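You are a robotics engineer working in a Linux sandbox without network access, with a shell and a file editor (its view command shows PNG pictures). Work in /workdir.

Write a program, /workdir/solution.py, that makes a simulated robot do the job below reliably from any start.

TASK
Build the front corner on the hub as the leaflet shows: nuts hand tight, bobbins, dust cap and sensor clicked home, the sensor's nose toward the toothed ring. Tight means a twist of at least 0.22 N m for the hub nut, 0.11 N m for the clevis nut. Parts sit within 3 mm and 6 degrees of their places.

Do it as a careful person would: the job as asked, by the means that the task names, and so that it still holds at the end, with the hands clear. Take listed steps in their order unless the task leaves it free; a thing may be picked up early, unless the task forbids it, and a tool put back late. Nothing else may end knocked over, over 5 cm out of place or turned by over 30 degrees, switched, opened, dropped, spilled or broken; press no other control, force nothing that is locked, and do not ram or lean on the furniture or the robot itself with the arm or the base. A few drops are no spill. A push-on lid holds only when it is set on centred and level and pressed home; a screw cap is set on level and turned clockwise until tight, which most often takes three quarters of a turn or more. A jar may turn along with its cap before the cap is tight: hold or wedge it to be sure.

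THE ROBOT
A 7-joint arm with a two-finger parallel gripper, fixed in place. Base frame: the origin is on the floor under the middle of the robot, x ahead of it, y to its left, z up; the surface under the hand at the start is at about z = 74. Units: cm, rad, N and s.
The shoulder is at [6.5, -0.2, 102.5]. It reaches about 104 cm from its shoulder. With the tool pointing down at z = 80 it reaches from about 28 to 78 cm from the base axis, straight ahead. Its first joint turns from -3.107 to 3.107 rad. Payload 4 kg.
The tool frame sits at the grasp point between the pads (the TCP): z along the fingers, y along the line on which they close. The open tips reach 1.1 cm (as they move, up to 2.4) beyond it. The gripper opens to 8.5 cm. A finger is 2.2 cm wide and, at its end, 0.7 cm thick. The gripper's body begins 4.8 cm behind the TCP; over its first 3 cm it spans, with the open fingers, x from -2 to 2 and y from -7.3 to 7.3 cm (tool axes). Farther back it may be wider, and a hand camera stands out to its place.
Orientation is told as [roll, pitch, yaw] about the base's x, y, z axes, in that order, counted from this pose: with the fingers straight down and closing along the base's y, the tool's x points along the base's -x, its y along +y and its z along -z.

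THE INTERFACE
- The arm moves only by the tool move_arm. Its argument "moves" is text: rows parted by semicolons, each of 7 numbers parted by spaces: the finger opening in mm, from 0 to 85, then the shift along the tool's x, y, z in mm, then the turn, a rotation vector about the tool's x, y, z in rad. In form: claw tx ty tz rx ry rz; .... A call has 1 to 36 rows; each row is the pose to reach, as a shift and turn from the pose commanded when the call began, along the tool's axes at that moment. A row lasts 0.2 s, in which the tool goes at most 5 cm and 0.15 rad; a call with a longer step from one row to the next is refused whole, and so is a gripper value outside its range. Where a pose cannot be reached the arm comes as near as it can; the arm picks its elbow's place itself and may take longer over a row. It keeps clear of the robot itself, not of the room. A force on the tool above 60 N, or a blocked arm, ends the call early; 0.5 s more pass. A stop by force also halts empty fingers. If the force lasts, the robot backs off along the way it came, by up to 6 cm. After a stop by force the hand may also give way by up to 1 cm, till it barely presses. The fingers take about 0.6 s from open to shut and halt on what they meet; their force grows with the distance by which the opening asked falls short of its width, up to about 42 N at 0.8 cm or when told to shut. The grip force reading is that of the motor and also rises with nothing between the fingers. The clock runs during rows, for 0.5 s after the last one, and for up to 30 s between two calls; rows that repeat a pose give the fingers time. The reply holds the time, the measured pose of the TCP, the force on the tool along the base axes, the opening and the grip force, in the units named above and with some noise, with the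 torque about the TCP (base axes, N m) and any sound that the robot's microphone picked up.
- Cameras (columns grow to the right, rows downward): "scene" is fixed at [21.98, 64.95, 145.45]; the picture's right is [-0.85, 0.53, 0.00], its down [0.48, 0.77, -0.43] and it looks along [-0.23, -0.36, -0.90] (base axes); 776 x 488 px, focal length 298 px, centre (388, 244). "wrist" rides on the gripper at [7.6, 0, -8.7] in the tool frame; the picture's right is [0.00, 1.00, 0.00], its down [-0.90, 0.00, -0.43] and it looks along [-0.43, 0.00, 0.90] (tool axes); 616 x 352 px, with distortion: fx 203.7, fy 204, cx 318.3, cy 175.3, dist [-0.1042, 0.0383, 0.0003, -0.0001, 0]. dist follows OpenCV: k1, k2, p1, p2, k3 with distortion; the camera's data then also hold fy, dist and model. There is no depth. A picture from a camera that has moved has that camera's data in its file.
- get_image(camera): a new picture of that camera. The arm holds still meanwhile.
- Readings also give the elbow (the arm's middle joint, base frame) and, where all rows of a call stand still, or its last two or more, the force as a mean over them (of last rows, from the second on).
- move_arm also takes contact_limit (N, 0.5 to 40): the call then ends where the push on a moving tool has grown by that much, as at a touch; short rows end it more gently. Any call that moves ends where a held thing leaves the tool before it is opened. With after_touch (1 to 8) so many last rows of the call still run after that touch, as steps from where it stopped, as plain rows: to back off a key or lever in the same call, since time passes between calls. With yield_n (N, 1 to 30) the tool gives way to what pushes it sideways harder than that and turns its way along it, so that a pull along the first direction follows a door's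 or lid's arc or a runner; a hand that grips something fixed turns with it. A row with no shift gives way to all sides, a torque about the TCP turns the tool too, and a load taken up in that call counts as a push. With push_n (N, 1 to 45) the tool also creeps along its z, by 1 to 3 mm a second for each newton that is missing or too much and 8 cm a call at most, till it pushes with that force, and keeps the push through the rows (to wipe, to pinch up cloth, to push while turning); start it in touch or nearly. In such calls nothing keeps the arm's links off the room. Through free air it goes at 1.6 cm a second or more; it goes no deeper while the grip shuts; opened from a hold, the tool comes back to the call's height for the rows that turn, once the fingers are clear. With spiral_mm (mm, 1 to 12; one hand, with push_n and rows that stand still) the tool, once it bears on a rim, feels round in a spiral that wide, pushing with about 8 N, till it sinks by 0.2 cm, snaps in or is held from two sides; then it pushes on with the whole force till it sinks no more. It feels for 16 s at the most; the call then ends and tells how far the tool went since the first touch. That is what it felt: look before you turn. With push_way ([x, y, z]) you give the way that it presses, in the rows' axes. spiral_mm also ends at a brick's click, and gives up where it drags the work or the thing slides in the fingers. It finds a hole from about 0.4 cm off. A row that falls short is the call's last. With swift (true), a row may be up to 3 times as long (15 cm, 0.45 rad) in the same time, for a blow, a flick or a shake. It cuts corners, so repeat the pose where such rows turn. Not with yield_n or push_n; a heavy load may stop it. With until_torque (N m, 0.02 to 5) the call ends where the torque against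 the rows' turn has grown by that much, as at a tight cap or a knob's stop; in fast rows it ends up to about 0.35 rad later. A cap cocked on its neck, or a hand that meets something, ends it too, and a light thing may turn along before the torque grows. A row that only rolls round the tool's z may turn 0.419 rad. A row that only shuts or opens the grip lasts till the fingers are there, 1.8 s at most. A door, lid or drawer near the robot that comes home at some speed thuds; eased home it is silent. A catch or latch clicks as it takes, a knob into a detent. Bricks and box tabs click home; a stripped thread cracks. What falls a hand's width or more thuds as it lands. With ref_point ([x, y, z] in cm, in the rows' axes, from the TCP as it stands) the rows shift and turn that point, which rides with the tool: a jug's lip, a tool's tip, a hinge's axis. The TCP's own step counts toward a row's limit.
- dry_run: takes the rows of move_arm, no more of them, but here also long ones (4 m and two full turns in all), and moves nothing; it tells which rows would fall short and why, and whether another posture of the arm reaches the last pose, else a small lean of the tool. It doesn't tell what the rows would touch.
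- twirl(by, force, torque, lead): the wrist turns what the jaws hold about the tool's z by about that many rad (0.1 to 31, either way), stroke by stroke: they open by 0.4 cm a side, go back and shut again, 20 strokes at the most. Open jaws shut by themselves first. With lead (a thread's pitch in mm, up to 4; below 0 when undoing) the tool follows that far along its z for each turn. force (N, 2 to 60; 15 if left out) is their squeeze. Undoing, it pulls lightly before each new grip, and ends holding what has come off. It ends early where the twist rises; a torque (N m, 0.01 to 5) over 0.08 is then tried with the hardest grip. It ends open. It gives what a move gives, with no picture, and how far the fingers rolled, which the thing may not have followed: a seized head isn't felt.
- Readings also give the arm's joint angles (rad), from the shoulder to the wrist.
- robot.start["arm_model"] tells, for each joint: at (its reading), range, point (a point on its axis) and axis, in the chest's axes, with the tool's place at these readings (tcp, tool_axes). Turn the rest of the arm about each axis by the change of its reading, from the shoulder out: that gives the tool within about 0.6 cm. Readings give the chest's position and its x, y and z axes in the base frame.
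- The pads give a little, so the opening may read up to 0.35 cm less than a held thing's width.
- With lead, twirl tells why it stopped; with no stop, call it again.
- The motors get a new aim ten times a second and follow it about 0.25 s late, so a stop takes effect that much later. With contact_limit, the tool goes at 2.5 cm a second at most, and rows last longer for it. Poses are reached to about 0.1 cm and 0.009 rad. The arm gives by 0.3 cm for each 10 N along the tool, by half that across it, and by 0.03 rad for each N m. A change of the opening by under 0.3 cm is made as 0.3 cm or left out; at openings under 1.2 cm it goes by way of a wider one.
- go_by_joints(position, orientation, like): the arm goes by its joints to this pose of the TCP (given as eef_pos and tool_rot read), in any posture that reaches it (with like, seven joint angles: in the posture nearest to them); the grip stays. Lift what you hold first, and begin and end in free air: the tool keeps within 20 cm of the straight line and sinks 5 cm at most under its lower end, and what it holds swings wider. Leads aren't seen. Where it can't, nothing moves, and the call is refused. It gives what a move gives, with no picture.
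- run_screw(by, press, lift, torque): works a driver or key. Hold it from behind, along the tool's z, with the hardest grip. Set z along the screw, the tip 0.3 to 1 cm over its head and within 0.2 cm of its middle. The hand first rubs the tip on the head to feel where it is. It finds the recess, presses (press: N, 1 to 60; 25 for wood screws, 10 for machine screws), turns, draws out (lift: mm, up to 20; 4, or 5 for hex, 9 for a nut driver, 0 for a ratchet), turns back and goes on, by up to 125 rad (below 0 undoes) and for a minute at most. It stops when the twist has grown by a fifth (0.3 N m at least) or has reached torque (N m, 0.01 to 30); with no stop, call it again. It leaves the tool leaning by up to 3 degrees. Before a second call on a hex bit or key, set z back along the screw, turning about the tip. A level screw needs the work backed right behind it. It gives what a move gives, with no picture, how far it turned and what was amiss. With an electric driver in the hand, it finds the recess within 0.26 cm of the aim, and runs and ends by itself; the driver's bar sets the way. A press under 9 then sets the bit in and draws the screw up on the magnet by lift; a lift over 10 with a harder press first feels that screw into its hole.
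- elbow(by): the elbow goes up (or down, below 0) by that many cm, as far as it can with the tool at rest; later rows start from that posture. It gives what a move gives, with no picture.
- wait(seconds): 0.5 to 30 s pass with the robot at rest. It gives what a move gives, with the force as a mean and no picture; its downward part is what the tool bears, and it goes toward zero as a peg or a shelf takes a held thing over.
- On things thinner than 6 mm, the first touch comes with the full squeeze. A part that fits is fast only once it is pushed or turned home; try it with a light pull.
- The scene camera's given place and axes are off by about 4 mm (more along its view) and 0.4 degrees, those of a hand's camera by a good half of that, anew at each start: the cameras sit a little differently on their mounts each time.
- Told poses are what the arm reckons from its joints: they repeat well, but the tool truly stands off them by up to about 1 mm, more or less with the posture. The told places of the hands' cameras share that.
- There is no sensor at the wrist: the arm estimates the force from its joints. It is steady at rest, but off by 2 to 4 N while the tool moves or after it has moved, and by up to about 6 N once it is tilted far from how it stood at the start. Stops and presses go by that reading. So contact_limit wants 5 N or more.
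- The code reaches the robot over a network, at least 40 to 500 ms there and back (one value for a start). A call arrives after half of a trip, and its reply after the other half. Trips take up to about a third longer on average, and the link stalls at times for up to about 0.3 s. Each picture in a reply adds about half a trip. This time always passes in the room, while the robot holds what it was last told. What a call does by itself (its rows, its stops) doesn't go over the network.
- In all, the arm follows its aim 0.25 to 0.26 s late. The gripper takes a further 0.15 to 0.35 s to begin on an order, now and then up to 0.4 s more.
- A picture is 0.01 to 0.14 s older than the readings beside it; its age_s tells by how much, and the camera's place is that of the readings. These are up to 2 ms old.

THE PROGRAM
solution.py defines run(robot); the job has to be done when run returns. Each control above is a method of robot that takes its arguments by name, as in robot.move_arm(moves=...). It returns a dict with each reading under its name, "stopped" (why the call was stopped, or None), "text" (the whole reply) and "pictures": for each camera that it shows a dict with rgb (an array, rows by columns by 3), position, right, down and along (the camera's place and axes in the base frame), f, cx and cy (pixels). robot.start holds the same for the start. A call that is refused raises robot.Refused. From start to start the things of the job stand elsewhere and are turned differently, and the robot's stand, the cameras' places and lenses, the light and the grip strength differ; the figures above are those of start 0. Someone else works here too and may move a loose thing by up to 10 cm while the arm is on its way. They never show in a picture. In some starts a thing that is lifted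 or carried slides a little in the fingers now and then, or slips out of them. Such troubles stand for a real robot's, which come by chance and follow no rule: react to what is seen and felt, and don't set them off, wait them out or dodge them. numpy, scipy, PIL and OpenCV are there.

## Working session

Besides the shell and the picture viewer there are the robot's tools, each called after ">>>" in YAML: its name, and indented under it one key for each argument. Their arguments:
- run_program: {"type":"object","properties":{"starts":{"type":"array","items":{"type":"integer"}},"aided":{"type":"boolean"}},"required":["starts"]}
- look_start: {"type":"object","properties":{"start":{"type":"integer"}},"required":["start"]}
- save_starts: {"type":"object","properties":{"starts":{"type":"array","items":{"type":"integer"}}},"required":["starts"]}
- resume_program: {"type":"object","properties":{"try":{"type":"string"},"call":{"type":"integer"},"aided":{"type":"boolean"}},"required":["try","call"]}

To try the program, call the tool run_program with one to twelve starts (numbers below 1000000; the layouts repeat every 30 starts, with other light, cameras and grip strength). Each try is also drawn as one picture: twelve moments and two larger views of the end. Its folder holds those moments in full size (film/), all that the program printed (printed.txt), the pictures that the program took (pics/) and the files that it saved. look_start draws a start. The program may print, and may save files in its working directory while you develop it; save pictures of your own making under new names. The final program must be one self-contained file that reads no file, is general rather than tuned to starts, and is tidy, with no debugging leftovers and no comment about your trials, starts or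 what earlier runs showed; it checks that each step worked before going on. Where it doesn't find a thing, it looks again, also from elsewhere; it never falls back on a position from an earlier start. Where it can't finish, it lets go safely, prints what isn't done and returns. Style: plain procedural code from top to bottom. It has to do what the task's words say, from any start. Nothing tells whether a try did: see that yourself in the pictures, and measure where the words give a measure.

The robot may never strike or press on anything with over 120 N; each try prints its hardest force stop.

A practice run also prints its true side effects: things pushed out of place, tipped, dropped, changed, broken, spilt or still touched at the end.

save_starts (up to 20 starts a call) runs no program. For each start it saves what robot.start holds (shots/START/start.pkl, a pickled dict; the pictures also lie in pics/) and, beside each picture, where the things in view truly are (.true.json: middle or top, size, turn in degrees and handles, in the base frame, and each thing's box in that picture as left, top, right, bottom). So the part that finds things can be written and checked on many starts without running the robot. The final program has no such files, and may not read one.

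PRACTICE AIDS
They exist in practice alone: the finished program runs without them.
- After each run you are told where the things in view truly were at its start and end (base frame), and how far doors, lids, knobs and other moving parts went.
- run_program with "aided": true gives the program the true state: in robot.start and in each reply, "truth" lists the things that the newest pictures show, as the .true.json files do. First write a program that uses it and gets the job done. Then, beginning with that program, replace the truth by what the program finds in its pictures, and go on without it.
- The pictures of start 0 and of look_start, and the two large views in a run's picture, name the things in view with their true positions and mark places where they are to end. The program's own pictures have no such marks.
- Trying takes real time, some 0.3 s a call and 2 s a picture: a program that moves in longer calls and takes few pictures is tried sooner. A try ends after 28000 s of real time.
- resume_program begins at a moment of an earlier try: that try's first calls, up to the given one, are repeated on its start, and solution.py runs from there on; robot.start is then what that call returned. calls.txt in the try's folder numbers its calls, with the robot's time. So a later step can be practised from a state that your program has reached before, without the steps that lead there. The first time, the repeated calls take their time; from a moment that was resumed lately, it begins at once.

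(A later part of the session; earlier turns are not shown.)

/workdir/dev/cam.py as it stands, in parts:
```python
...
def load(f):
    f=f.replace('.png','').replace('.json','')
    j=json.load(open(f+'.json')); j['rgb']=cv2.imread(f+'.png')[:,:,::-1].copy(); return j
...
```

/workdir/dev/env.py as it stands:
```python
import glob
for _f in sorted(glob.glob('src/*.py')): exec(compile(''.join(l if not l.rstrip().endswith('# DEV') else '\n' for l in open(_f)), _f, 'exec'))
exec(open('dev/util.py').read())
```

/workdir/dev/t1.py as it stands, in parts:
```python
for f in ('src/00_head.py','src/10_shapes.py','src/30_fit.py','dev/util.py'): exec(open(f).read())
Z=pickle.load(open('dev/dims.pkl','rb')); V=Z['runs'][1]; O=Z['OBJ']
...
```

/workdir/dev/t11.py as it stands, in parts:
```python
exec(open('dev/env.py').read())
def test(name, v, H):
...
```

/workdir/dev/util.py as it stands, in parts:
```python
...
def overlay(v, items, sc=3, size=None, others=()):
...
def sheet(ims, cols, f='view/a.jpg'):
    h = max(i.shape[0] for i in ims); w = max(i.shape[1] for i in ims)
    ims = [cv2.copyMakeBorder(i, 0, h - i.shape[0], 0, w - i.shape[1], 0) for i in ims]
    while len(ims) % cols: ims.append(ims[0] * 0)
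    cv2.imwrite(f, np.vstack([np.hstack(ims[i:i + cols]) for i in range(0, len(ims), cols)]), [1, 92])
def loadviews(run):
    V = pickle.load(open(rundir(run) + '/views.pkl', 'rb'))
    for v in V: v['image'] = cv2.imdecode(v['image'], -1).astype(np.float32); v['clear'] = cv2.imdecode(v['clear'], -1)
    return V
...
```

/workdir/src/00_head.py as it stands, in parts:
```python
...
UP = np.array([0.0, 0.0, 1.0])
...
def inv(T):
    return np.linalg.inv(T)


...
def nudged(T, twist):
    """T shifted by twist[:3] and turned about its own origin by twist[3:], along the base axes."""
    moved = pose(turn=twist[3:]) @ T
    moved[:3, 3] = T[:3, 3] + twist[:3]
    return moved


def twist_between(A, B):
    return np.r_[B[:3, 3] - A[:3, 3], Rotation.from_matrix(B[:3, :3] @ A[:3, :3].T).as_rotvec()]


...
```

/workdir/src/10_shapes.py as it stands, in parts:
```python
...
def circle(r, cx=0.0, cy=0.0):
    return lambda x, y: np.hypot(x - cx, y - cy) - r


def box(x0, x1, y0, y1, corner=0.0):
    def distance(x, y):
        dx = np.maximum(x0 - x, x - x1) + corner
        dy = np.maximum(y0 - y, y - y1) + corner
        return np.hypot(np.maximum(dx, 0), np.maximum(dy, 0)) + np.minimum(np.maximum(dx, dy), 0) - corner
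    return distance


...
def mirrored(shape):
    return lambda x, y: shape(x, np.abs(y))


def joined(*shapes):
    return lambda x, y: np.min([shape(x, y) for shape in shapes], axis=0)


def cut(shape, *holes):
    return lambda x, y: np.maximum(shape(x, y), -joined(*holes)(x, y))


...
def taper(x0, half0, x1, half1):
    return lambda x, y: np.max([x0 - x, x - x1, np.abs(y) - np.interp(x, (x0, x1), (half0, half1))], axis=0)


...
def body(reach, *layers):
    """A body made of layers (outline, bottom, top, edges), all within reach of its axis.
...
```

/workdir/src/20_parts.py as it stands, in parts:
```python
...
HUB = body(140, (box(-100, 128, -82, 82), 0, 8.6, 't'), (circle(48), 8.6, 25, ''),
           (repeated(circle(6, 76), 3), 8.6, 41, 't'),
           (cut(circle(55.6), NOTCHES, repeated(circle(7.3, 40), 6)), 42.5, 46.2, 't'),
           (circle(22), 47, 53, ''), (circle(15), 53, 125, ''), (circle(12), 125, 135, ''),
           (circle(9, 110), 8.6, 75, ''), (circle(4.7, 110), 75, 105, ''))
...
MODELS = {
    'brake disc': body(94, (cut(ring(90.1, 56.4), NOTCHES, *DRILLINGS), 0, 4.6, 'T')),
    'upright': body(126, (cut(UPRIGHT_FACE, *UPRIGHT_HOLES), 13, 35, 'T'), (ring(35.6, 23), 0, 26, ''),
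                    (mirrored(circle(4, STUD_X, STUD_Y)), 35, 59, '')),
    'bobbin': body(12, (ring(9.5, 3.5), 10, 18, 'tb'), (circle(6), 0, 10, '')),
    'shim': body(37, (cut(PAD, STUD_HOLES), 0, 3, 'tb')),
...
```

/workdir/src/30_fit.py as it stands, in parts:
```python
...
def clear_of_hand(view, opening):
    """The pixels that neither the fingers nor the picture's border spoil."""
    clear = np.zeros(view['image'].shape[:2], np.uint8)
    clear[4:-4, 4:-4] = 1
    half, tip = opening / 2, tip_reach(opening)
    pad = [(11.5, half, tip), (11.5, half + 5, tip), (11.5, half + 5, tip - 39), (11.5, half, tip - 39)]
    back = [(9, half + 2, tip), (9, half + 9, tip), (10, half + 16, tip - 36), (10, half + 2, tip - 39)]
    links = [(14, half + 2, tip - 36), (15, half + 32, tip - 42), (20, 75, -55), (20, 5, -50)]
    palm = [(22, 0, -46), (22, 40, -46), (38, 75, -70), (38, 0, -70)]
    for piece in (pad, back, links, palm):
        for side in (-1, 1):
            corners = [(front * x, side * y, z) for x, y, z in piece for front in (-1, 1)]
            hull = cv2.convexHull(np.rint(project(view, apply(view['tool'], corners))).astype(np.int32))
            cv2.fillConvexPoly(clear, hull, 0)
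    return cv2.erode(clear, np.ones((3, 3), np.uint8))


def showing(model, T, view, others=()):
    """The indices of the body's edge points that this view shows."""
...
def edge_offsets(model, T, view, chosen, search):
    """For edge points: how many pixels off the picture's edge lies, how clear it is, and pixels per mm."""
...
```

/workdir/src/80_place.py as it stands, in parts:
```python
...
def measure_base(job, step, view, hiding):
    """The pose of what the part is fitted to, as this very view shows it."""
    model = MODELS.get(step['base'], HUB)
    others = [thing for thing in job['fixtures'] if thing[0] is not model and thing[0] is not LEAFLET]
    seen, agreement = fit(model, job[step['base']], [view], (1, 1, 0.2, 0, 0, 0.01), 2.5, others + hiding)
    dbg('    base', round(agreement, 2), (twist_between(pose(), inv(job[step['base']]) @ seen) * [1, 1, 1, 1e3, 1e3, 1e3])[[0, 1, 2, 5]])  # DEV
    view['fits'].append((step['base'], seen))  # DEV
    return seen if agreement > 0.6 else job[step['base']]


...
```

View /workdir/view/a.jpg

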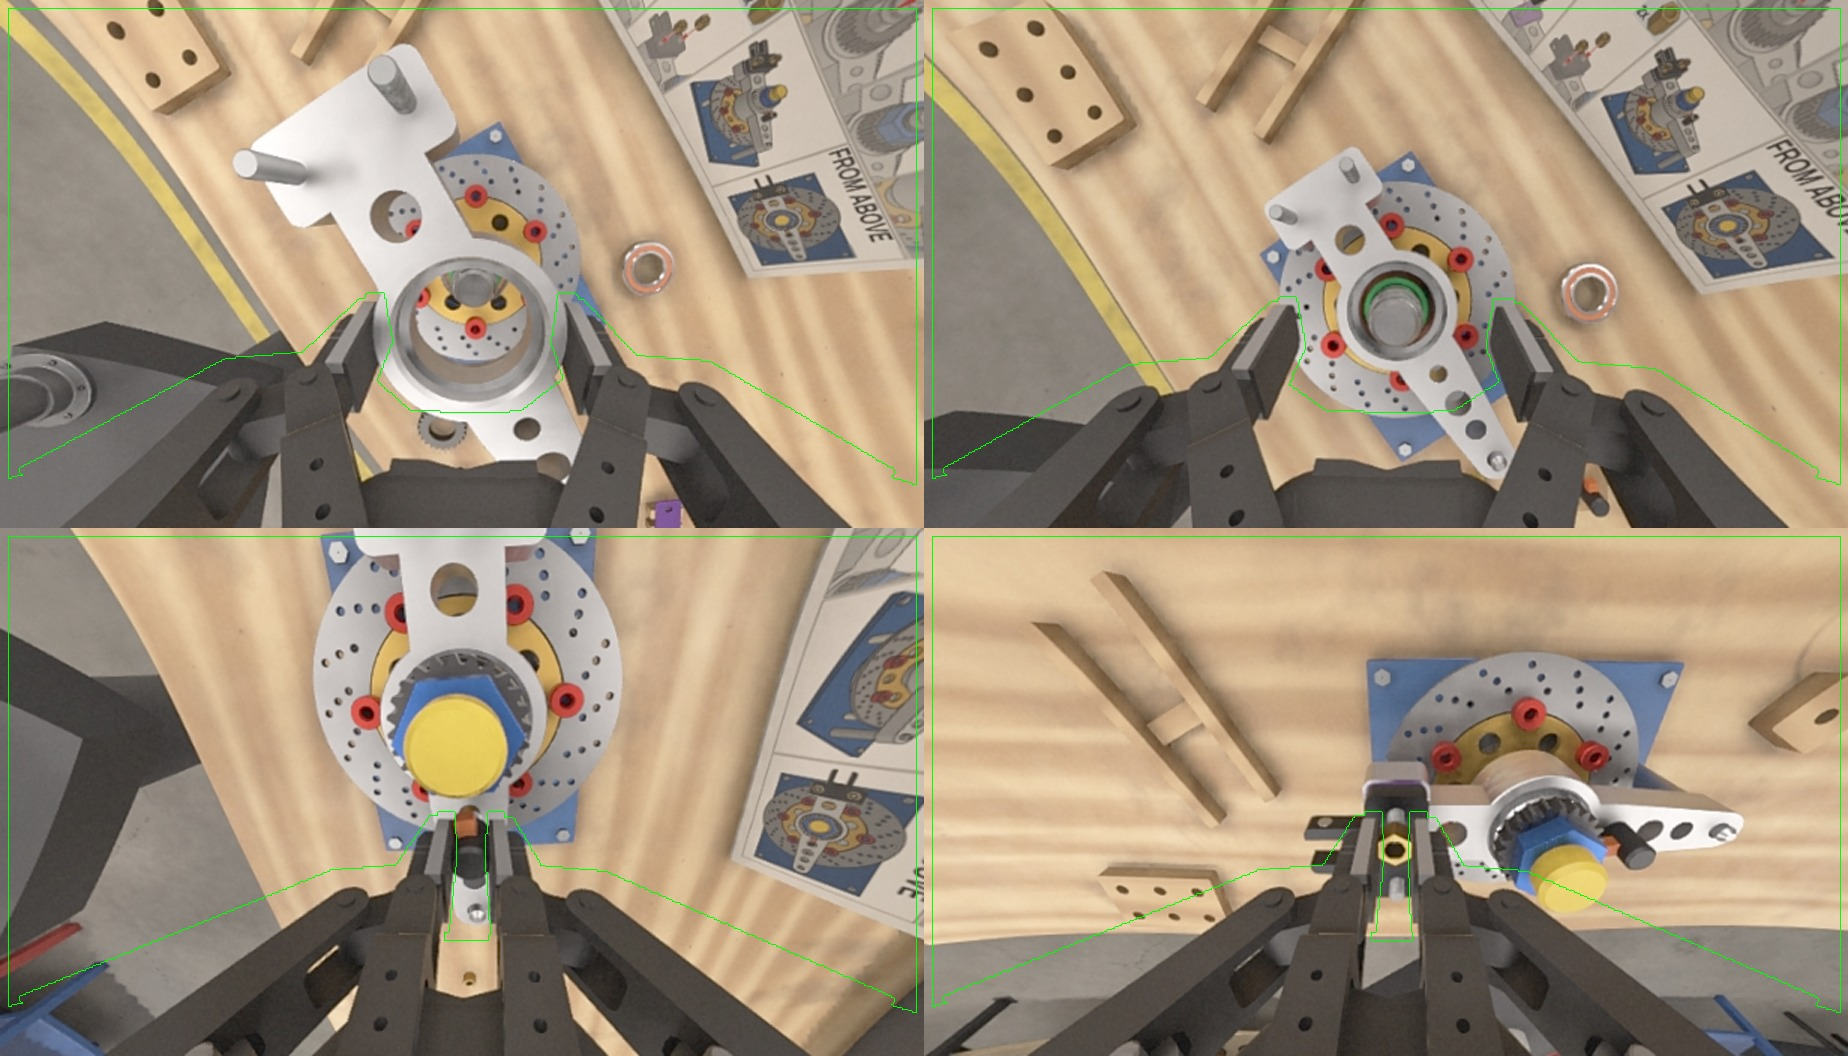

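```bash
cd /workdir && python3 - <<'E'
import re
s=open('src/30_fit.py').read()
s=s.replace("links = [(14, half + 2, tip - 36), (15, half + 32, tip - 42), (20, 75, -55), (20, 5, -50)]","links = [(14, half + 2, tip - 36), (15, half + 32, tip - 42), (20, 75, -55), (19, 6, -58)]")
s=s.replace("palm = [(22, 0, -46), (22, 40, -46), (38, 75, -70), (38, 0, -70)]","palm = [(16, 0, -48), (16, 40, -48), (38, 75, -70), (38, 0, -70)]")
open('src/30_fit.py','w').write(s)
E
cat > dev/refit.py <<'E'
exec(open('dev/env.py').read())
def refit(make, D, obs, prior=None, its=(4,4,2.5,2.5,1.5,1.5,1.5,1.5)):
    """obs: list of [T, views, slack, others]"""
    D0=dict(D); names=list(D); n=len(names)
    for search in its:
        m=body(*make(D)); N=n+6*len(obs); H=np.zeros((N,N)); g=np.zeros(N); disp=[]; Q=[]
        for name in names:
            d2=dict(D); d2[name]+=.02; dv=np.zeros((len(m['points']),3))
            for l,(a,b) in enumerate(zip(m['layers'],make(d2)[1:])):
                s=m['layer']==l
                if not s.any(): continue
                x,y,z=m['points'][s].T; nn=m['normals'][s]
                sl=(a[0](x+.02*nn[:,0],y+.02*nn[:,1])-a[0](x,y))/.02
                dv[s]=-((b[0](x,y)-a[0](x,y))/.02/np.maximum(sl,.5))[:,None]*nn+np.outer(np.isclose(z,a[2])*(b[2]-a[2])/.02+np.isclose(z,a[1])*(b[1]-a[1])/.02,UP)
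            disp.append(dv)
        for j,o in enumerate(obs):
            T=o[0]; q=[]
            if len(o)<5: o.append(T)
            for v in o[1]:
                c=showing(m,T,v,o[3])
                if len(c)<10: continue
                pts,off,cl,rate=edge_offsets(m,T,v,c,search)
                w=np.sqrt(cl/(1+(off/(.25*search))**2))/.6; q.append(((abs(off)<.8)&(cl>.15)).mean())
                J=np.c_[np.stack([(rate*(dv[c]@T[:3,:3].T)).sum(1) for dv in disp],1),rate,np.cross(pts-T[:3,3],rate)]*w[:,None]
                cc=np.r_[np.arange(n),n+6*j+np.arange(6)]
                H[np.ix_(cc,cc)]+=J.T@J; g[cc]+=J.T@(off*w)
            Q.append(np.mean(q)); st=1/np.maximum(o[2],1e-5)**2; cc=n+6*j+np.arange(6)
            H[cc,cc]+=st; g[cc]+=st*twist_between(T,o[4])
        for i,k in enumerate(names):
            st=1/(prior or {}).get(k,1)**2; H[i,i]+=st; g[i]+=st*(D0[k]-D[k])
        x=np.linalg.solve(H,g); sd=np.sqrt(np.diag(np.linalg.inv(H)))
        for i,k in enumerate(names): D[k]+=x[i]
        for j,o in enumerate(obs): o[0]=nudged(o[0],x[n+6*j:n+6*j+6])
    print(' '.join(f'{k}={D[k]:.2f}({sd[i]:.2f})' for i,k in enumerate(names))); print(np.array(Q))
    return body(*make(D))
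E
cat > dev/t13.py <<'E'
exec(open('dev/refit.py').read())
V=loadviews('032')
for v in V: v['clear']=clear_of_hand(v,v['opening'])
job=pickle.loads(pickle.load(open('runs/032_start0/states.pkl','rb'))['19 clevis nut'])
fix=[(MODELS[k],T) for k,T in job['fixtures'] if k in MODELS and k!='upright']
names=[k for k,T in job['fixtures'] if k in MODELS and k!='upright']; print(names)
D=dict(rb=35.65,ri=29.5,x1=45,r1=5.2,x2=67,r2=7.8,x3=87,r3=6.3,x4=110,r4=5.3,x5=-50,r5=8.7,rt=13,p0=-97,p1=-63,py=34,w=19.1,xa=38.3,h=35,sx=-80,sy=22,sr=4,sh=59,c=6)
make=lambda d:(126,(cut(joined(circle(d['rb']),box(-70,d['xa']+.5,-d['w'],d['w']),taper(d['xa'],d['w'],d['x4'],d['rt']),circle(d['rt'],d['x4']),box(d['p0'],d['p1'],-d['py'],d['py'],d['c'])),circle(d['ri']),*[circle(d['r%d'%k],d['x%d'%k]) for k in range(1,6)]),13,d['h'],'T'),(mirrored(circle(d['sr'],d['sx'],d['sy'])),35,d['sh'],'T'))
U=job['upright']; sl=[1,1,.1,.001,.001,.01]
obs=[[V[13]['fits'][0][1],[V[13]],sl,[]],[U,[V[19]],sl,[(HUB,job['hub'])]],[U,[V[i] for i in (24,29,33,38,42)],sl,fix[:-3]+[(HUB,job['hub'])]]]
held=inv(V[14]['tool'])@V[14]['fits'][0][1]
for i in (14,15,16): obs.append([V[i]['tool']@held,[V[i]],[1,1,1,.01,.01,.01],[]])
m=refit(make,D,obs,its=(2.5,2.5,2.5,1.5,1.5,1.5,1.5))
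for o in obs: print(twist_between(o[4],o[0])*[1,1,1,1e3,1e3,1e3])
sheet([overlay(o[1][-1],[(m,o[0])],None,(900,800),o[3]) for o in (obs[0],obs[4])],2)
E
python3 dev/t13.py
```

```text
['brake disc', 'bobbin', 'bobbin', 'bobbin', 'bobbin', 'bobbin', 'bobbin', 'seal ring', 'bearing', 'spacer', 'bearing', 'toothed ring', 'hub nut', 'dust cap', 'sensor', 'shim', 'clevis', 'clevis nut']
rb=35.42(0.03) ri=29.39(0.03) x1=44.59(0.10) r1=5.39(0.06) x2=66.48(0.09) r2=7.86(0.05) x3=86.38(0.10) r3=6.33(0.06) x4=109.24(0.14) r4=5.48(0.10) x5=-49.73(0.05) r5=8.88(0.03) rt=12.72(0.06) p0=-96.49(0.08) p1=-62.68(0.06) py=33.82(0.04) w=18.88(0.02) xa=38.41(0.54) h=35.78(0.13) sx=-80.02(0.10) sy=21.89(0.06) sr=3.68(0.03) sh=59.31(0.18) c=6.21(0.14)
[0.99 1.   0.97 0.94 0.93 0.94]
[ 0.1   0.19  0.11 -0.44 -0.12  0.3 ]
[-0.01  0.14 -0.06 -0.16 -0.29 -0.33]
[ 0.09  0.3  -0.06 -1.24 -1.44  1.68]
[ 0.29  0.13  0.54 -3.2  -6.24  0.36]
[ 0.33  0.15  0.56 -3.18 -7.24  0.42]
[ 0.3   0.15  0.56 -3.59 -6.87  0.68]
```

View /workdir/view/a.jpg

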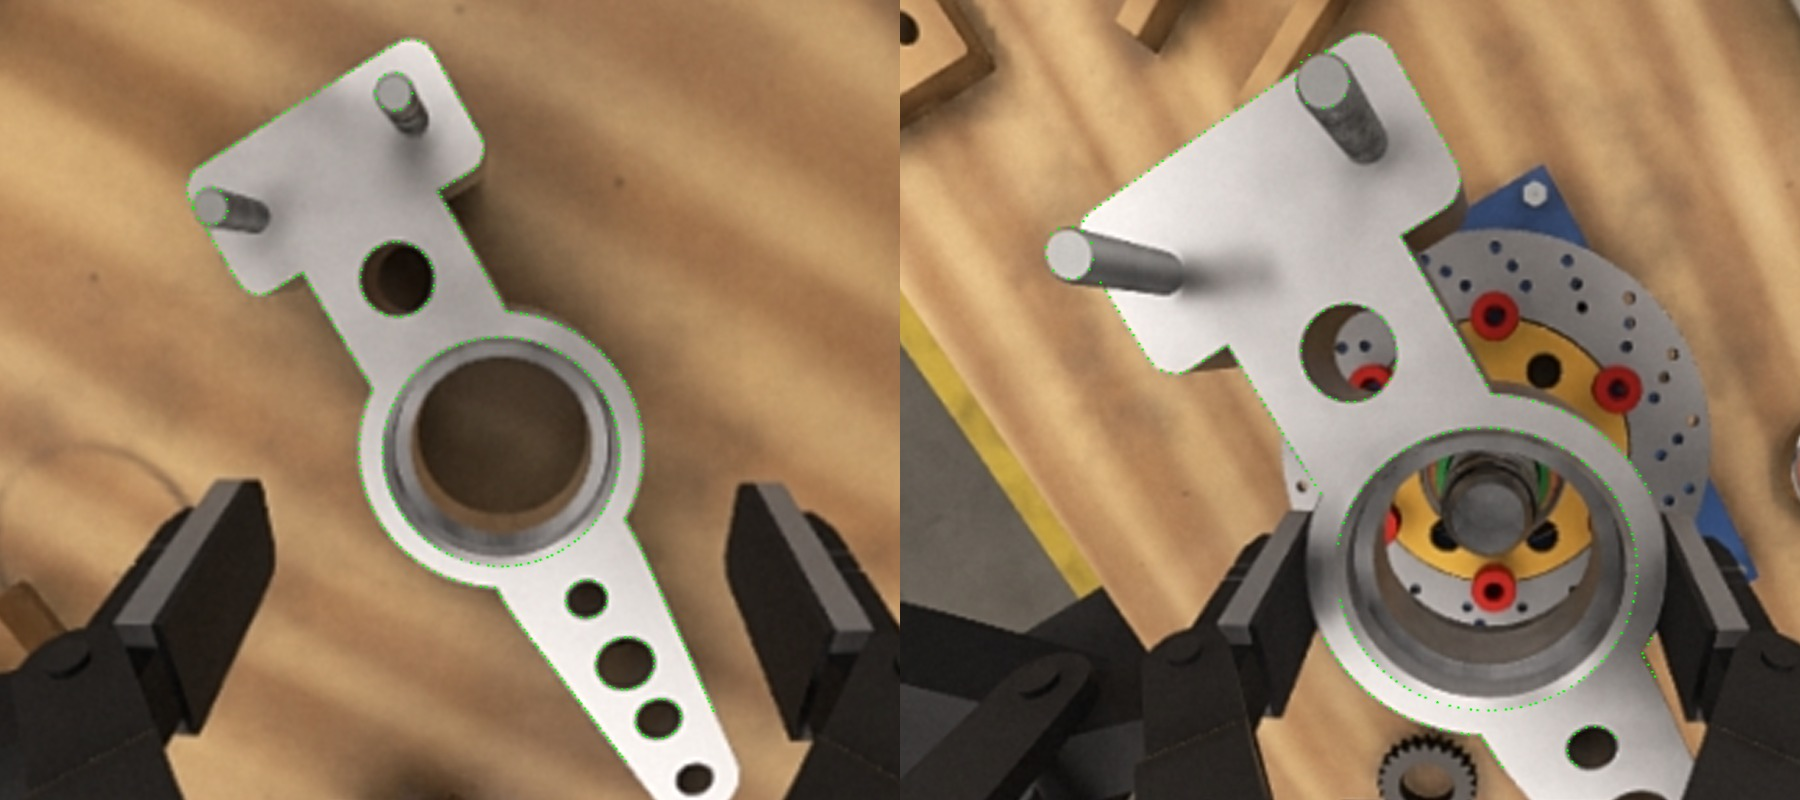

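```bash
cd /workdir; for d in runs/008* runs/009*; do echo $d $(stat -c %y $d/log.txt | cut -c12-19) $(stat -c %y $d/views.pkl | cut -c12-19) $(ls -tr $d/pics | head -1 | xargs -I{} stat -c %y $d/pics/{} | cut -c12-19) $(stat -c %y $d/printed.txt | cut -c12-19); done; ls runs/032_start0; ./L 032 170 | sed -n 141,420p | grep -v 'move<take\|miss \[\|plan \|move<travel\|move<settle\|move<let_go\|move<inspect\|move<line_up\|closely \[' | cut -c1-210
```

```text
runs/008_start0 13:41:10 13:41:10 00:00:00 13:40:59
runs/009_start10 13:52:20 13:52:20 00:00:00 13:51:53
runs/009_start11 13:52:43 13:52:43 00:00:00 13:52:21
runs/009_start23 13:52:48 13:52:48 00:00:00 13:52:27
runs/009_start24 13:52:43 13:52:43 00:00:00 13:52:20
runs/009_start25 13:53:20 13:53:20 00:00:00 13:53:03
runs/009_start27 13:53:16 13:53:16 00:00:00 13:53:01
runs/009_start28 13:52:20 13:52:20 00:00:00 13:51:55
runs/009_start29 13:52:18 13:52:18 00:00:00 13:51:55
runs/009_start3 13:53:17 13:53:17 00:00:00 13:53:00
runs/009_start5 13:52:19 13:52:19 00:00:00 13:51:55
runs/009_start8 13:53:17 13:53:18 00:00:00 13:53:00
runs/009_start9 13:52:50 13:52:50 00:00:00 13:52:30
calls.txt
film
film.png
log.txt
pics
printed.txt
solution.py
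states.pkl
views.pkl
    left 2.4
  #261 t=475 slide_on<fit_part p=-2.3,0.6,103.0 w=0.81 F=2.9,-5.7,1.8 M=0.01,0.05,0.03 o=70.8 g=40 q3=-0.1 
  #262 t=477 lower<slide_on p=-2.0,0.2,102.9 w=0.82 F=-0.3,-1.1,-2.2 M=0.04,0.08,0.02 o=70.8 g=40 q3=-0.1 stopped in row 1: touch
    left 2.3
  #263 t=485 slide_on<fit_part p=-2.0,0.6,103.0 w=0.83 F=-0.4,-0.3,-3.6 M=-0.05,0.05,-0.16 o=70.8 g=40 q3=-0.1 the tool went since the first touch: [0.01, 0.03, 0.01] | s
    left 2.4
  #264 t=486 slide_on<fit_part p=-2.0,0.6,103.0 w=0.83 F=-0.3,-0.6,-4.2 M=-0.06,0.05,-0.16 o=70.8 g=39 q3=-0.1 
  #265 t=490 move<fit_part p=-1.5,1.0,187.6 w=0.83 F=0.6,-0.8,-6.3 M=0.06,0.13,0.02 o=70.8 g=40 q3=-0.1 
    held upright 0.74 [  -4.56    0.13   -1.25    5.98 -185.99  -51.32] [-10.57  -0.55  37.22]
    base 1.0 [ 0.17 -0.19 -0.25  0.15]
    off [  -0.77    4.9    29.44 -192.5   -47.66    5.4 ] cost 2.8
    held upright 0.74 [ 0.01 -0.   -0.02  2.88 -0.48 -0.43] [-10.56  -0.55  37.2 ]
    base 0.94 [ 0.47 -0.22  0.01 -0.54]
    off [-0.15  0.16 -0.49  1.55  4.34  3.21] cost 2.8
  #271 t=499 lower<slide_on p=4.6,-3.2,108.7 w=0.83 F=-2.0,1.1,-3.7 M=-0.06,0.08,-0.14 o=70.5 g=39 q3=-0.3 stopped in row 8: touch
    left 8.4
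  #272 t=500 lower<slide_on p=4.1,-2.6,106.9 w=0.83 F=-2.5,1.1,-2.0 M=-0.01,0.16,0.13 o=70.5 g=39 q3=-0.3 stopped in row 2: touch
    left 6.6
  #273 t=517 slide_on<fit_part p=1.7,-0.8,98.2 w=0.80 F=1.6,-2.1,-2.5 M=0.23,0.31,0.17 o=70.5 g=39 q3=-0.4 the tool went since the first touch: [-0.04, 0.32, -0.83] | sto
    left -2.1
  #274 t=518 slide_on<fit_part p=1.7,-0.8,98.3 w=0.80 F=1.9,-1.8,-3.6 M=0.21,0.28,0.13 o=70.5 g=39 q3=-0.4 
  #275 t=519 set_claw<let_go p=1.6,-0.7,98.4 w=0.80 F=1.2,-1.6,-0.7 M=0.16,0.28,0.03 o=79.2 g=0 q3=-0.4 
RES upright 1.0 [ 0.03  0.56 -0.42] lean 0.001 yaw -0.01
== 11 bearing: resume at call 278
    close bearing [(0.97, array([-0.4 , -0.46,  0.04, -0.  , -0.  ,  0.  ]))]
  #283 t=531 lower<take p=94.6,143.0,21.1 w=0.79 F=-0.3,0.4,2.0 M=-0.07,-0.03,0.07 o=71.1 g=0 q3=-0.1 
  #284 t=533 set_claw<take p=94.8,143.0,21.8 w=0.79 F=-0.4,0.4,1.8 M=-0.08,-0.04,0.06 o=54.9 g=42 q3=-0.1 
    held bearing 1.0 [ 0.15 -0.07 -0.73  0.9   7.93 -0.02] [-0.29 -0.07 22.25]
    base 0.97 [ 0.   -0.37  0.01 -0.11]
    off [ 0.17  0.8  38.7   1.3  -6.85 -1.91] cost 0.0
    held bearing 0.97 [-0.04 -0.02 -0.51 -0.99  4.34  0.01] [-0.48 -0.02 22.47]
    base 0.96 [ 0.13 -0.45 -0.04  0.  ]
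    off [-0.27  0.57  0.32 -2.82  1.55 -2.09] cost 0.0
    held bearing 0.96 [-0.02 -0.03 -0.52 -0.99  5.23  0.01] [-0.47 -0.03 22.46]
    base 0.97 [ 0.14 -0.19 -0.06 -0.29]
    off [ 0.05  0.4  -0.15 -2.22  1.18 -1.81] cost 0.0
  #297 t=553 lower<slide_on p=0.0,0.3,117.2 w=0.09 F=-0.2,-0.1,0.8 M=-0.19,0.01,0.14 o=54.9 g=42 q3=0.1 stopped in row 5: touch
    left -0.9
  #298 t=554 set_claw<let_go p=0.0,0.3,117.2 w=0.09 F=-0.1,0.3,0.5 M=-0.21,0.02,0.14 o=63.3 g=0 q3=0.1 
RES bearing 0.99 [-0.01  0.05  0.35] lean 0.006 yaw 0.262
== 12 toothed ring: resume at call 301
    close toothed ring [(0.79, array([-0.09, -0.47,  0.01,  0.  , -0.  , -0.  ]))]
  #306 t=566 lower<take p=149.7,-130.3,21.4 w=0.41 F=-0.8,-0.1,-0.9 M=-0.16,-0.02,0.21 o=72.0 g=0 q3=0.0 
  #307 t=568 set_claw<take p=149.6,-130.4,21.3 w=0.41 F=-0.9,-0.2,-0.8 M=-0.18,-0.04,0.21 o=55.5 g=41 q3=0.0 
    held toothed ring 0.96 [ 0.13 -0.08  0.15 -1.3   5.14 -0.07] [ 0.05 -0.08 21.69]
    base 0.97 [-0.08 -0.3  -0.09 -0.19]
    off [-0.95  0.37 40.38  4.27 -2.47  7.9 ] cost 0.0
    held toothed ring 0.93 [ 0.2  -0.07  0.07 -1.84  5.59 -0.28] [ 0.12 -0.07 21.62]
    base 0.96 [-0.02 -0.29  0.04 -0.53]
    off [ 0.53 -0.19  0.28  4.04 -2.48 -1.89] cost 0.0
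    held toothed ring 0.92 [ 0.18 -0.08  0.08 -1.94  5.2  -0.62] [ 0.11 -0.08 21.63]
    base 0.97 [-0.2  -0.18 -0.02  0.08]
    off [-0.01 -0.03  0.13 -2.28  1.17 -2.25] cost 0.0
  #319 t=586 lower<slide_on p=-0.1,-0.3,123.1 w=0.09 F=0.1,0.9,0.6 M=-0.18,0.02,0.05 o=55.5 g=42 q3=0.0 stopped in row 5: touch
    left -0.5
  #320 t=587 set_claw<let_go p=-0.1,-0.3,123.1 w=0.09 F=0.0,0.7,0.6 M=-0.19,0.02,0.05 o=64.8 g=0 q3=0.0 
RES toothed ring 0.82 [-0.13 -0.38 -0.26] lean 0.013 yaw 0.002
== 13 hub nut: resume at call 323
    close hub nut [(0.9, array([-0.72,  0.13, -0.35,  0.  ,  0.  , -0.  ]))]
  #328 t=600 lower<take p=231.9,-153.2,23.8 w=-0.55 F=0.0,0.6,0.8 M=-0.11,0.23,0.21 o=56.7 g=0 q3=0.2 
  #329 t=601 set_claw<take p=231.9,-153.3,23.7 w=-0.55 F=0.1,0.5,1.1 M=-0.11,0.22,0.21 o=40.8 g=42 q3=0.2 
    held hub nut 0.97 [-0.24 -0.08 -0.01 -7.64 -5.64 -7.01] [ 0.05 -0.08 24.69]
    base 0.97 [-0.04 -0.12 -0.08  0.2 ]
    off [-1.84  0.39 36.04 -5.16  3.47  7.94] cost 0.3
    held hub nut 0.95 [ -0.3   -0.1    0.1  -10.59  -9.34   0.94] [-0.01 -0.1  24.8 ]
    base 0.97 [ 0.07 -0.19  0.1  -0.23]
    off [ 0.29 -0.05 -0.06  3.34 -2.14 -7.35] cost 0.3
  #338 t=616 lower<slide_on p=0.2,-1.0,142.0 w=-0.18 F=0.6,-0.1,0.1 M=-0.28,0.23,0.09 o=40.8 g=42 q3=0.1 stopped in row 3: touch
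    left -1.1
  #339 t=617 set_claw<screw_down p=0.2,0.2,142.2 w=-0.18 F=0.9,-0.1,-1.1 M=-0.06,0.33,0.12 o=48.9 g=0 q3=0.1 
  #340 t=618 screw_down<fit_part p=0.0,0.3,143.7 w=-0.18 F=0.1,-0.2,-0.9 M=-0.14,0.30,0.16 o=48.9 g=0 q3=0.1 
  #341 t=667 screw_down<fit_part p=-0.1,0.4,141.3 w=-1.23 F=-0.8,0.1,-1.0 M=-0.13,-0.01,0.06 o=60.9 g=0 q3=0.2 fingers rolled: 10.472 | strokes: 5
    left 3.8
  #342 t=668 screw_down<fit_part p=-0.2,-0.5,141.4 w=-1.23 F=-0.8,0.0,-0.2 M=-0.19,0.02,0.16 o=60.9 g=0 q3=0.2 
  #343 t=717 screw_down<fit_part p=0.1,0.1,140.0 w=-2.28 F=-0.7,-0.1,-0.8 M=-0.04,-0.01,0.14 o=60.9 g=0 q3=0.4 fingers rolled: 10.472 | strokes: 5
    left 1.3
  #344 t=718 screw_down<fit_part p=0.1,0.3,138.0 w=-2.28 F=-0.4,0.1,-0.5 M=-0.19,-0.06,0.17 o=60.9 g=0 q3=0.4 
  #345 t=755 screw_down<fit_part p=-0.3,-0.2,137.3 w=-0.18 F=-0.5,-0.1,-0.1 M=-0.04,0.04,0.09 o=60.9 g=0 q3=-0.2 fingers rolled: 4.206 | strokes: 4 | stopped: the twist a
    left 0.3
  #346 t=757 screw_down<fit_part p=-0.5,-0.2,227.7 w=-0.18 F=-0.8,1.5,-1.8 M=-0.30,0.04,0.16 o=60.9 g=0 q3=-0.2 
  #347 t=759 take_posture<screw_down p=-0.9,0.4,227.1 w=-0.00 F=-0.6,0.2,-2.0 M=-0.13,-0.14,0.22 o=60.9 g=0 q3=-0.0 
RES hub nut 0.88 [ 0.   -0.52 -0.19] lean 0.007 yaw 0.009
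== 14 dust cap: resume at call 349
    close dust cap [(0.84, array([-0.42, -0.42, -0.33, -0.  , -0.  , -0.  ]))]
  #354 t=770 lower<take p=192.5,-45.3,24.9 w=0.20 F=0.6,0.3,0.3 M=-0.06,0.25,0.19 o=48.0 g=0 q3=0.0 
  #355 t=772 set_claw<take p=192.5,-45.3,25.1 w=0.20 F=0.7,0.3,0.5 M=-0.07,0.25,0.18 o=31.5 g=42 q3=0.0 
    held dust cap 0.98 [  1.48  -0.02  -1.9  -15.89  48.75   2.15] [ 0.84 -0.02 23.93]
    base 0.98 [ 0.18 -0.25 -0.06 -0.08]
    off [   1.79    2.58   36.87   36.52  -35.19 -268.76] cost 3.4
    held dust cap 0.97 [ 0.13 -0.1   0.01 21.91  0.88 -3.04] [ 0.97 -0.12 23.95]
    base 0.97 [ 0.07 -0.12 -0.04 -0.01]
    off [-0.28  0.48  0.31  1.88  6.49 -2.71] cost 3.4
    held dust cap 0.97 [ 0.18 -0.09 -0.06 22.46  3.65 -3.27] [ 1.02 -0.11 23.88]
    base 0.97 [ 0.01 -0.13 -0.11  0.21]
    off [ 0.05 -0.    0.29 -4.5  -1.08 -3.5 ] cost 3.3
  #366 t=788 lower<slide_on p=-0.2,0.6,152.1 w=0.35 F=-0.2,0.6,0.2 M=-0.06,0.08,0.14 o=31.5 g=42 q3=-0.1 stopped in row 2: touch
    left 1.3
  #367 t=789 set_claw<let_go p=0.1,-0.1,151.9 w=0.35 F=-0.8,0.4,-1.0 M=-0.14,-0.06,0.17 o=40.5 g=0 q3=-0.1 
  #369 t=793 set_claw<click_home p=0.5,0.1,179.7 w=0.35 F=-0.1,-0.1,-1.3 M=-0.13,0.12,0.13 o=0.0 g=29 q3=-0.1 
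  #370 t=794 move<click_home p=-0.1,-0.1,169.8 w=0.35 F=-0.1,-0.8,-0.2 M=0.04,0.17,0.03 o=0.0 g=29 q3=-0.1 
  #371 t=795 lower<click_home p=-0.3,-0.2,164.5 w=0.35 F=-0.8,-0.3,-0.1 M=-0.03,0.01,0.09 o=0.0 g=32 q3=-0.1 stopped in row 2: touch
    top at 0.9
  #372 t=797 click_home<fit_part p=-0.2,-0.1,163.0 w=0.35 F=0.8,-6.7,20.3 M=-0.34,-0.06,0.09 o=0.0 g=32 q3=-0.1 heard: snap
    top at -0.6
  #373 t=798 move<click_home p=-0.1,-0.3,171.6 w=0.35 F=-0.9,0.6,-2.0 M=-0.26,-0.02,0.11 o=0.0 g=28 q3=-0.1 
RES dust cap 0.98 [-0.14 -0.12 -0.29] lean 0.012 yaw 1.309
== 15 sensor: resume at call 375
    close sensor [(1.27, array([ 0.08, -0.4 , -0.11, -0.  ,  0.  , -0.05])), (0.12, array([-6.59, 20.81,  0.04,  0.  ,  0.  , -3.11]))]
  #380 t=809 lower<take p=239.2,42.3,44.9 w=1.29 F=-0.1,0.9,-0.7 M=-0.29,-0.04,0.09 o=31.5 g=0 q3=-0.2 
  #381 t=810 set_claw<take p=239.2,42.3,44.9 w=1.29 F=-0.1,0.9,-0.6 M=-0.30,-0.04,0.08 o=15.9 g=42 q3=-0.2 
    held sensor 0.98 [   1.1    -0.66    0.73   -0.17   58.22 -126.42] [ 1.35 -0.66 40.84]
    base 1.0 [-0.16  0.3  -0.19 -0.13]
    off [-1.63 -0.42 59.65  5.2   2.11 50.77] cost 1.9
    held sensor 1.0 [   0.38   -0.52    0.56   -4.6    25.   -125.49] [ 0.64 -0.52 40.66]
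    base 0.98 [-0.12  0.16 -0.35 -0.11]
    off [  0.3    0.35   0.23   1.97  -0.35 -12.43] cost 2.2
  #390 t=824 lower<slide_on p=45.6,1.0,128.3 w=1.42 F=0.1,-0.4,-1.7 M=-0.18,0.02,0.07 o=15.6 g=42 q3=-0.3 stopped in row 2: touch
    left 2.5
  #391 t=825 lower<slide_on p=45.5,1.1,125.7 w=1.42 F=0.6,-1.5,0.3 M=-0.13,0.19,0.04 o=15.6 g=42 q3=-0.3 stopped in row 1: touch
    left -0.1
  #392 t=826 set_claw<let_go p=45.5,1.1,125.7 w=1.42 F=0.4,-0.9,-0.4 M=-0.12,0.19,0.05 o=24.3 g=0 q3=-0.3 
  #394 t=830 set_claw<click_home p=45.4,1.5,153.8 w=1.42 F=0.4,-0.6,-1.9 M=-0.01,0.12,0.08 o=0.0 g=34 q3=-0.4 
  #395 t=831 move<click_home p=44.8,0.3,148.8 w=1.42 F=0.1,0.3,0.8 M=-0.23,0.13,0.11 o=0.0 g=34 q3=-0.3 
  #396 t=832 lower<click_home p=44.6,0.6,146.2 w=1.42 F=-0.1,-0.4,1.1 M=-0.25,0.08,-0.02 o=0.0 g=32 q3=-0.3 stopped in row 2: touch
    top at 3.0
  #397 t=834 click_home<fit_part p=44.5,0.5,145.0 w=1.42 F=1.2,-6.2,20.1 M=-0.42,0.14,-0.06 o=0.0 g=32 q3=-0.3 heard: snap
    top at 1.8
  #398 t=835 move<click_home p=45.8,-0.3,152.2 w=1.43 F=-0.1,0.2,-0.9 M=-0.13,0.11,0.07 o=0.0 g=34 q3=-0.4 
RES sensor 0.94 [ 0.37  0.4  -0.43] lean 0.005 yaw 0.117
== 16 shim: resume at call 400
    close shim [(0.67, array([-0.44, -0.23, -0.64,  0.  , -0.  , -0.  ]))]
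  #405 t=847 lower<take p=399.8,39.7,24.7 w=0.06 F=-0.4,-0.5,0.4 M=-0.09,0.05,0.03 o=82.5 g=0 q3=0.1 
  #406 t=849 set_claw<take p=399.8,39.9,26.3 w=0.06 F=-0.3,-0.7,1.8 M=-0.05,0.12,0.06 o=65.7 g=42 q3=0.1 
    held shim 0.92 [ 0.43 -0.14 -0.34 -2.04 10.3  -1.81] [ 0.34 -0.14 14.73]
    base 0.92 [-0.05  0.01 -0.13  7.01]
    off [ -0.67  -0.17  59.55  -1.83   0.72 -10.48] cost 1.5
    held shim 0.95 [ 1.01 -0.16 -1.1  -3.58 25.47 -3.41] [ 0.93 -0.16 13.96]
    base 0.92 [-0.    0.49 -0.17  9.15]
    off [-0.59 -0.43  0.46  2.05  1.71  2.35] cost 1.3
    held shim 0.95 [ 0.98 -0.14 -1.04 -5.29 25.17 -4.44] [ 0.89 -0.14 14.02]
    base 0.9 [ 0.08  0.08 -0.27  8.24]
    off [0.21 0.59 0.26 1.15 3.1  3.38] cost 1.5
    held shim 0.94 [ 0.97 -0.17 -1.04 -3.69 25.13 -3.75] [ 0.89 -0.17 14.03]
    base 0.87 [ 0.08  0.35 -0.17  8.03]
    off [-0.29 -0.23 -0.36  2.12  1.6  -5.05] cost 1.4
```

```bash
cd /workdir; ./L 032 230 | sed -n 421,600p | grep -v 'move<take\|miss \[\|plan \|move<travel\|move<settle\|move<let_go\|move<inspect\|move<line_up' | sed -E 's/ M=[^ ]+//' | cut -c1-210; tail -32 runs/032_start0/calls.txt | cut -c1-150 | grep twirl
```

```text
  #417 t=865 lower<slide_on p=-80.5,1.1,113.5 w=1.25 F=-0.9,-0.6,3.6 o=65.7 g=42 q3=-0.4 
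    left -1.9
  #418 t=866 set_claw<let_go p=-79.3,1.4,111.6 w=1.26 F=-1.2,-0.6,-0.3 o=74.4 g=0 q3=-0.4 
RES shim 0.91 [ 0.37 -0.52 -1.16] lean 0.006 yaw 0.017
== 17 clevis: resume at call 421
    close clevis [(0.85, array([ 0.19, -0.42,  0.07, -0.  , -0.  , -0.  ])), (0.04, array([-147.86,    1.09,    0.04,    0.  ,   -0.  ,    1.68]))]
  #426 t=880 lower<take p=305.7,-133.0,19.1 w=1.21 F=-0.3,0.0,0.6 o=82.5 g=0 q3=-0.1 
  #427 t=882 set_claw<take p=305.5,-132.3,19.9 w=1.21 F=-0.1,-0.6,-0.4 o=65.7 g=41 q3=-0.1 
    held clevis 0.95 [-0.46 -0.2   0.87 -3.32 -3.09 -6.  ] [-0.87 -0.2  20.85]
      closely [ 0.07 -0.18  0.3  -1.02  2.14 -4.64]
    base 0.93 [-0.02 -0.05 -0.37  0.67]
    off [ 0.34  0.5  55.83 -0.2   3.66  4.16] cost 2.1
    held clevis 0.96 [-0.31 -0.18  0.68 -0.15 -3.12 -6.19] [-0.73 -0.18 20.66]
      closely [ 0.12 -0.17  0.22 -0.06  1.08 -5.82]
    base 0.97 [-0.09  0.24 -0.38  1.71]
    off [-0.22  0.04 -0.17  1.21  3.68 -3.78] cost 2.0
  #434 t=896 lower<slide_on p=-80.1,1.5,118.6 w=-1.89 F=-1.2,-1.1,4.7 o=65.7 g=42 q3=0.3 
    left -1.3
  #435 t=897 set_claw<let_go p=-80.1,1.5,118.8 w=-1.89 F=-0.8,-0.1,0.9 o=74.4 g=0 q3=0.3 
RES clevis 0.98 [ 0.09  0.46 -0.49] lean 0.015 yaw 0.003
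== 18 clevis nut: resume at call 438
    close clevis nut [(0.92, array([ 0.11,  0.01, -0.16,  0.  , -0.  , -0.14])), (0.33, array([-16.65, 107.7 ,  -0.02,   0.  ,  -0.  ,  -0.32]))]
  #443 t=910 lower<take p=322.9,-23.1,26.4 w=-0.54 F=0.9,0.4,-0.2 o=29.7 g=0 q3=0.2 
  #444 t=911 set_claw<take p=323.0,-23.0,26.3 w=-0.54 F=0.8,0.3,-0.3 o=14.1 g=42 q3=0.2 
    held clevis nut 0.99 [ 1.65 -0.14 -1.09  5.   72.11 -7.1 ] [ 1.21 -0.14 25.32]
    base 0.95 [ 0.04 -0.18 -0.29 -0.4 ]
    off [  0.28   0.55  50.7   56.15 -46.07  13.05] cost 0.5
    held clevis nut 1.0 [  0.45   0.03  -0.99   0.41 -13.15  -4.52] [ 1.66 -0.11 24.34]
      closely [-0.08  0.02 -0.14 -0.08 -4.79 -2.37]
    base 0.95 [-0.08 -0.25 -0.32 -0.68]
    off [-0.12  0.16  0.35 -5.39 -0.2   4.25] cost 0.4
  #451 t=923 lower<slide_on p=-80.7,24.5,144.6 w=-0.32 F=-1.0,-1.4,-0.4 o=14.1 g=42 q3=-0.1 stopped in row 1: touch
    left 1.1
  #452 t=924 set_claw<screw_down p=-79.3,23.7,144.4 w=-0.31 F=-1.8,-0.8,-1.3 o=21.9 g=0 q3=-0.1 
  #453 t=926 screw_down<fit_part p=-79.2,22.9,145.1 w=-0.31 F=-0.6,0.2,-1.2 o=21.9 g=0 q3=-0.1 
  #454 t=972 screw_down<fit_part p=-79.8,23.4,142.4 w=-1.37 F=-1.1,0.1,-1.2 o=21.9 g=0 q3=0.1 fingers rolled: 10.472 | strokes: 5
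    left 4.52
  #455 t=973 screw_down<fit_part p=-79.6,23.2,142.8 w=-1.37 F=-1.3,0.0,-1.2 o=21.9 g=0 q3=0.1 
  #456 t=1019 screw_down<fit_part p=-80.0,23.4,141.1 w=-2.42 F=-0.8,-0.4,-1.0 o=21.9 g=0 q3=0.3 fingers rolled: 10.472 | strokes: 5
    left 2.43
  #457 t=1021 screw_down<fit_part p=-80.1,23.5,141.0 w=-2.42 F=-0.9,-0.5,-1.2 o=21.9 g=0 q3=0.4 
  #458 t=1075 screw_down<fit_part p=-79.6,23.7,138.1 w=-0.33 F=-0.1,-0.6,-1.2 o=21.9 g=0 q3=-0.2 fingers rolled: 10.472 | strokes: 5
    left 0.35
  #459 t=1077 screw_down<fit_part p=-79.5,22.7,138.4 w=-0.34 F=-0.1,-0.4,-0.8 o=21.9 g=0 q3=-0.2 
  #460 t=1115 screw_down<fit_part p=-80.0,23.3,137.2 w=-0.51 F=0.0,0.1,-2.0 o=21.9 g=0 q3=-0.1 fingers rolled: 6.178 | strokes: 5 | stopped: the twist at the wrist rose to the torque asked for
    left -0.88
  #461 t=1117 screw_down<fit_part p=-80.5,23.7,227.7 w=-0.52 F=-0.7,-0.4,-1.6 o=33.9 g=0 q3=-0.1 
  #462 t=1120 take_posture<screw_down p=-80.6,23.3,226.7 w=-0.00 F=-0.1,-0.2,-2.0 o=33.9 g=0 q3=0.4 
RES clevis nut 1.0 [-0.19 -0.39  0.08] lean 0.007 yaw -0.201
== 19 clevis nut: resume at call 464
    close clevis nut [(0.91, array([ 0.3 , -0.23, -0.28,  0.  , -0.  , -0.95])), (0.14, array([67.79, 50.63, -0.03, -0.  ,  0.  , -0.04]))]
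  #469 t=1131 lower<take p=381.8,-56.4,26.7 w=0.98 F=-0.8,0.7,-0.4 o=30.0 g=0 q3=0.3 
  #470 t=1132 set_claw<take p=381.5,-56.0,26.7 w=0.98 F=-0.9,0.8,-0.4 o=14.1 g=42 q3=0.3 
    held clevis nut 0.82 [  1.4   -0.1   -0.84  -4.04  67.15 -17.82] [ 1.44 -0.1  26.11]
    base 0.87 [ 0.   -0.19 -0.5   8.56]
    off [  2.49   2.85  50.93  43.67 -41.88   9.62] cost 0.4
    held clevis nut 0.96 [  0.96   0.07  -1.48  -4.65 -12.76 -15.71] [ 2.4  -0.02 24.63]
      closely [ 0.11 -0.   -0.12 -0.35 -3.08 -2.36]
    base 0.9 [ 0.13 -0.04 -0.36  6.79]
    off [ 0.24 -0.18  0.06 -6.83  1.18  7.1 ] cost 0.4
  #477 t=1144 lower<slide_on p=-80.7,-20.9,144.7 w=-0.34 F=-0.4,-0.3,-0.5 o=14.1 g=41 q3=0.4 stopped in row 1: touch
    left 0.5
  #478 t=1146 set_claw<screw_down p=-79.7,-20.8,144.6 w=-0.34 F=-1.0,-0.4,-1.1 o=21.9 g=0 q3=0.4 
  #479 t=1147 screw_down<fit_part p=-79.7,-20.9,144.7 w=-0.34 F=-0.6,-1.2,-0.1 o=21.9 g=0 q3=0.4 
  #480 t=1194 screw_down<fit_part p=-80.4,-22.5,142.9 w=-1.39 F=-0.9,-0.1,-0.4 o=21.9 g=0 q3=0.3 fingers rolled: 10.472 | strokes: 5
    left 4.52
  #481 t=1195 screw_down<fit_part p=-79.8,-21.0,142.6 w=-1.39 F=-0.1,-0.5,0.0 o=21.9 g=0 q3=0.3 
  #482 t=1241 screw_down<fit_part p=-79.9,-21.0,140.0 w=-2.44 F=0.4,-1.1,-0.7 o=21.9 g=0 q3=0.4 fingers rolled: 10.472 | strokes: 5
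    left 2.43
  #483 t=1242 screw_down<fit_part p=-79.9,-20.7,141.1 w=-2.44 F=-0.3,-0.8,0.0 o=21.9 g=0 q3=0.4 
  #484 t=1297 screw_down<fit_part p=-79.8,-20.7,137.9 w=-0.35 F=0.1,-0.4,-1.2 o=21.9 g=0 q3=-0.2 fingers rolled: 10.472 | strokes: 5
    left 0.35
  #485 t=1299 screw_down<fit_part p=-79.7,-21.3,138.7 w=-0.35 F=-0.3,0.4,-0.4 o=21.9 g=0 q3=-0.2 
  #486 t=1338 screw_down<fit_part p=-79.5,-21.8,137.5 w=-0.52 F=0.4,0.3,-1.4 o=21.9 g=0 q3=-0.1 fingers rolled: 6.336 | strokes: 5 | stopped: the twist at the wrist rose to the torque asked for
    left -0.91
  #487 t=1340 screw_down<fit_part p=-79.6,-22.3,228.1 w=-0.52 F=-0.6,-0.5,-1.0 o=33.9 g=0 q3=-0.1 
  #488 t=1342 take_posture<screw_down p=-80.0,-22.1,227.8 w=-0.00 F=0.5,-0.8,-1.1 o=33.9 g=0 q3=-0.0 
RES clevis nut 0.98 [ 0.27 -0.56  2.27] lean 0.003 yaw -0.188
460 1115.0 s twirl
480 1193.6 s twirl
482 1240.9 s twirl
484 1297.4 s twirl
486 1337.6 s twirl
```

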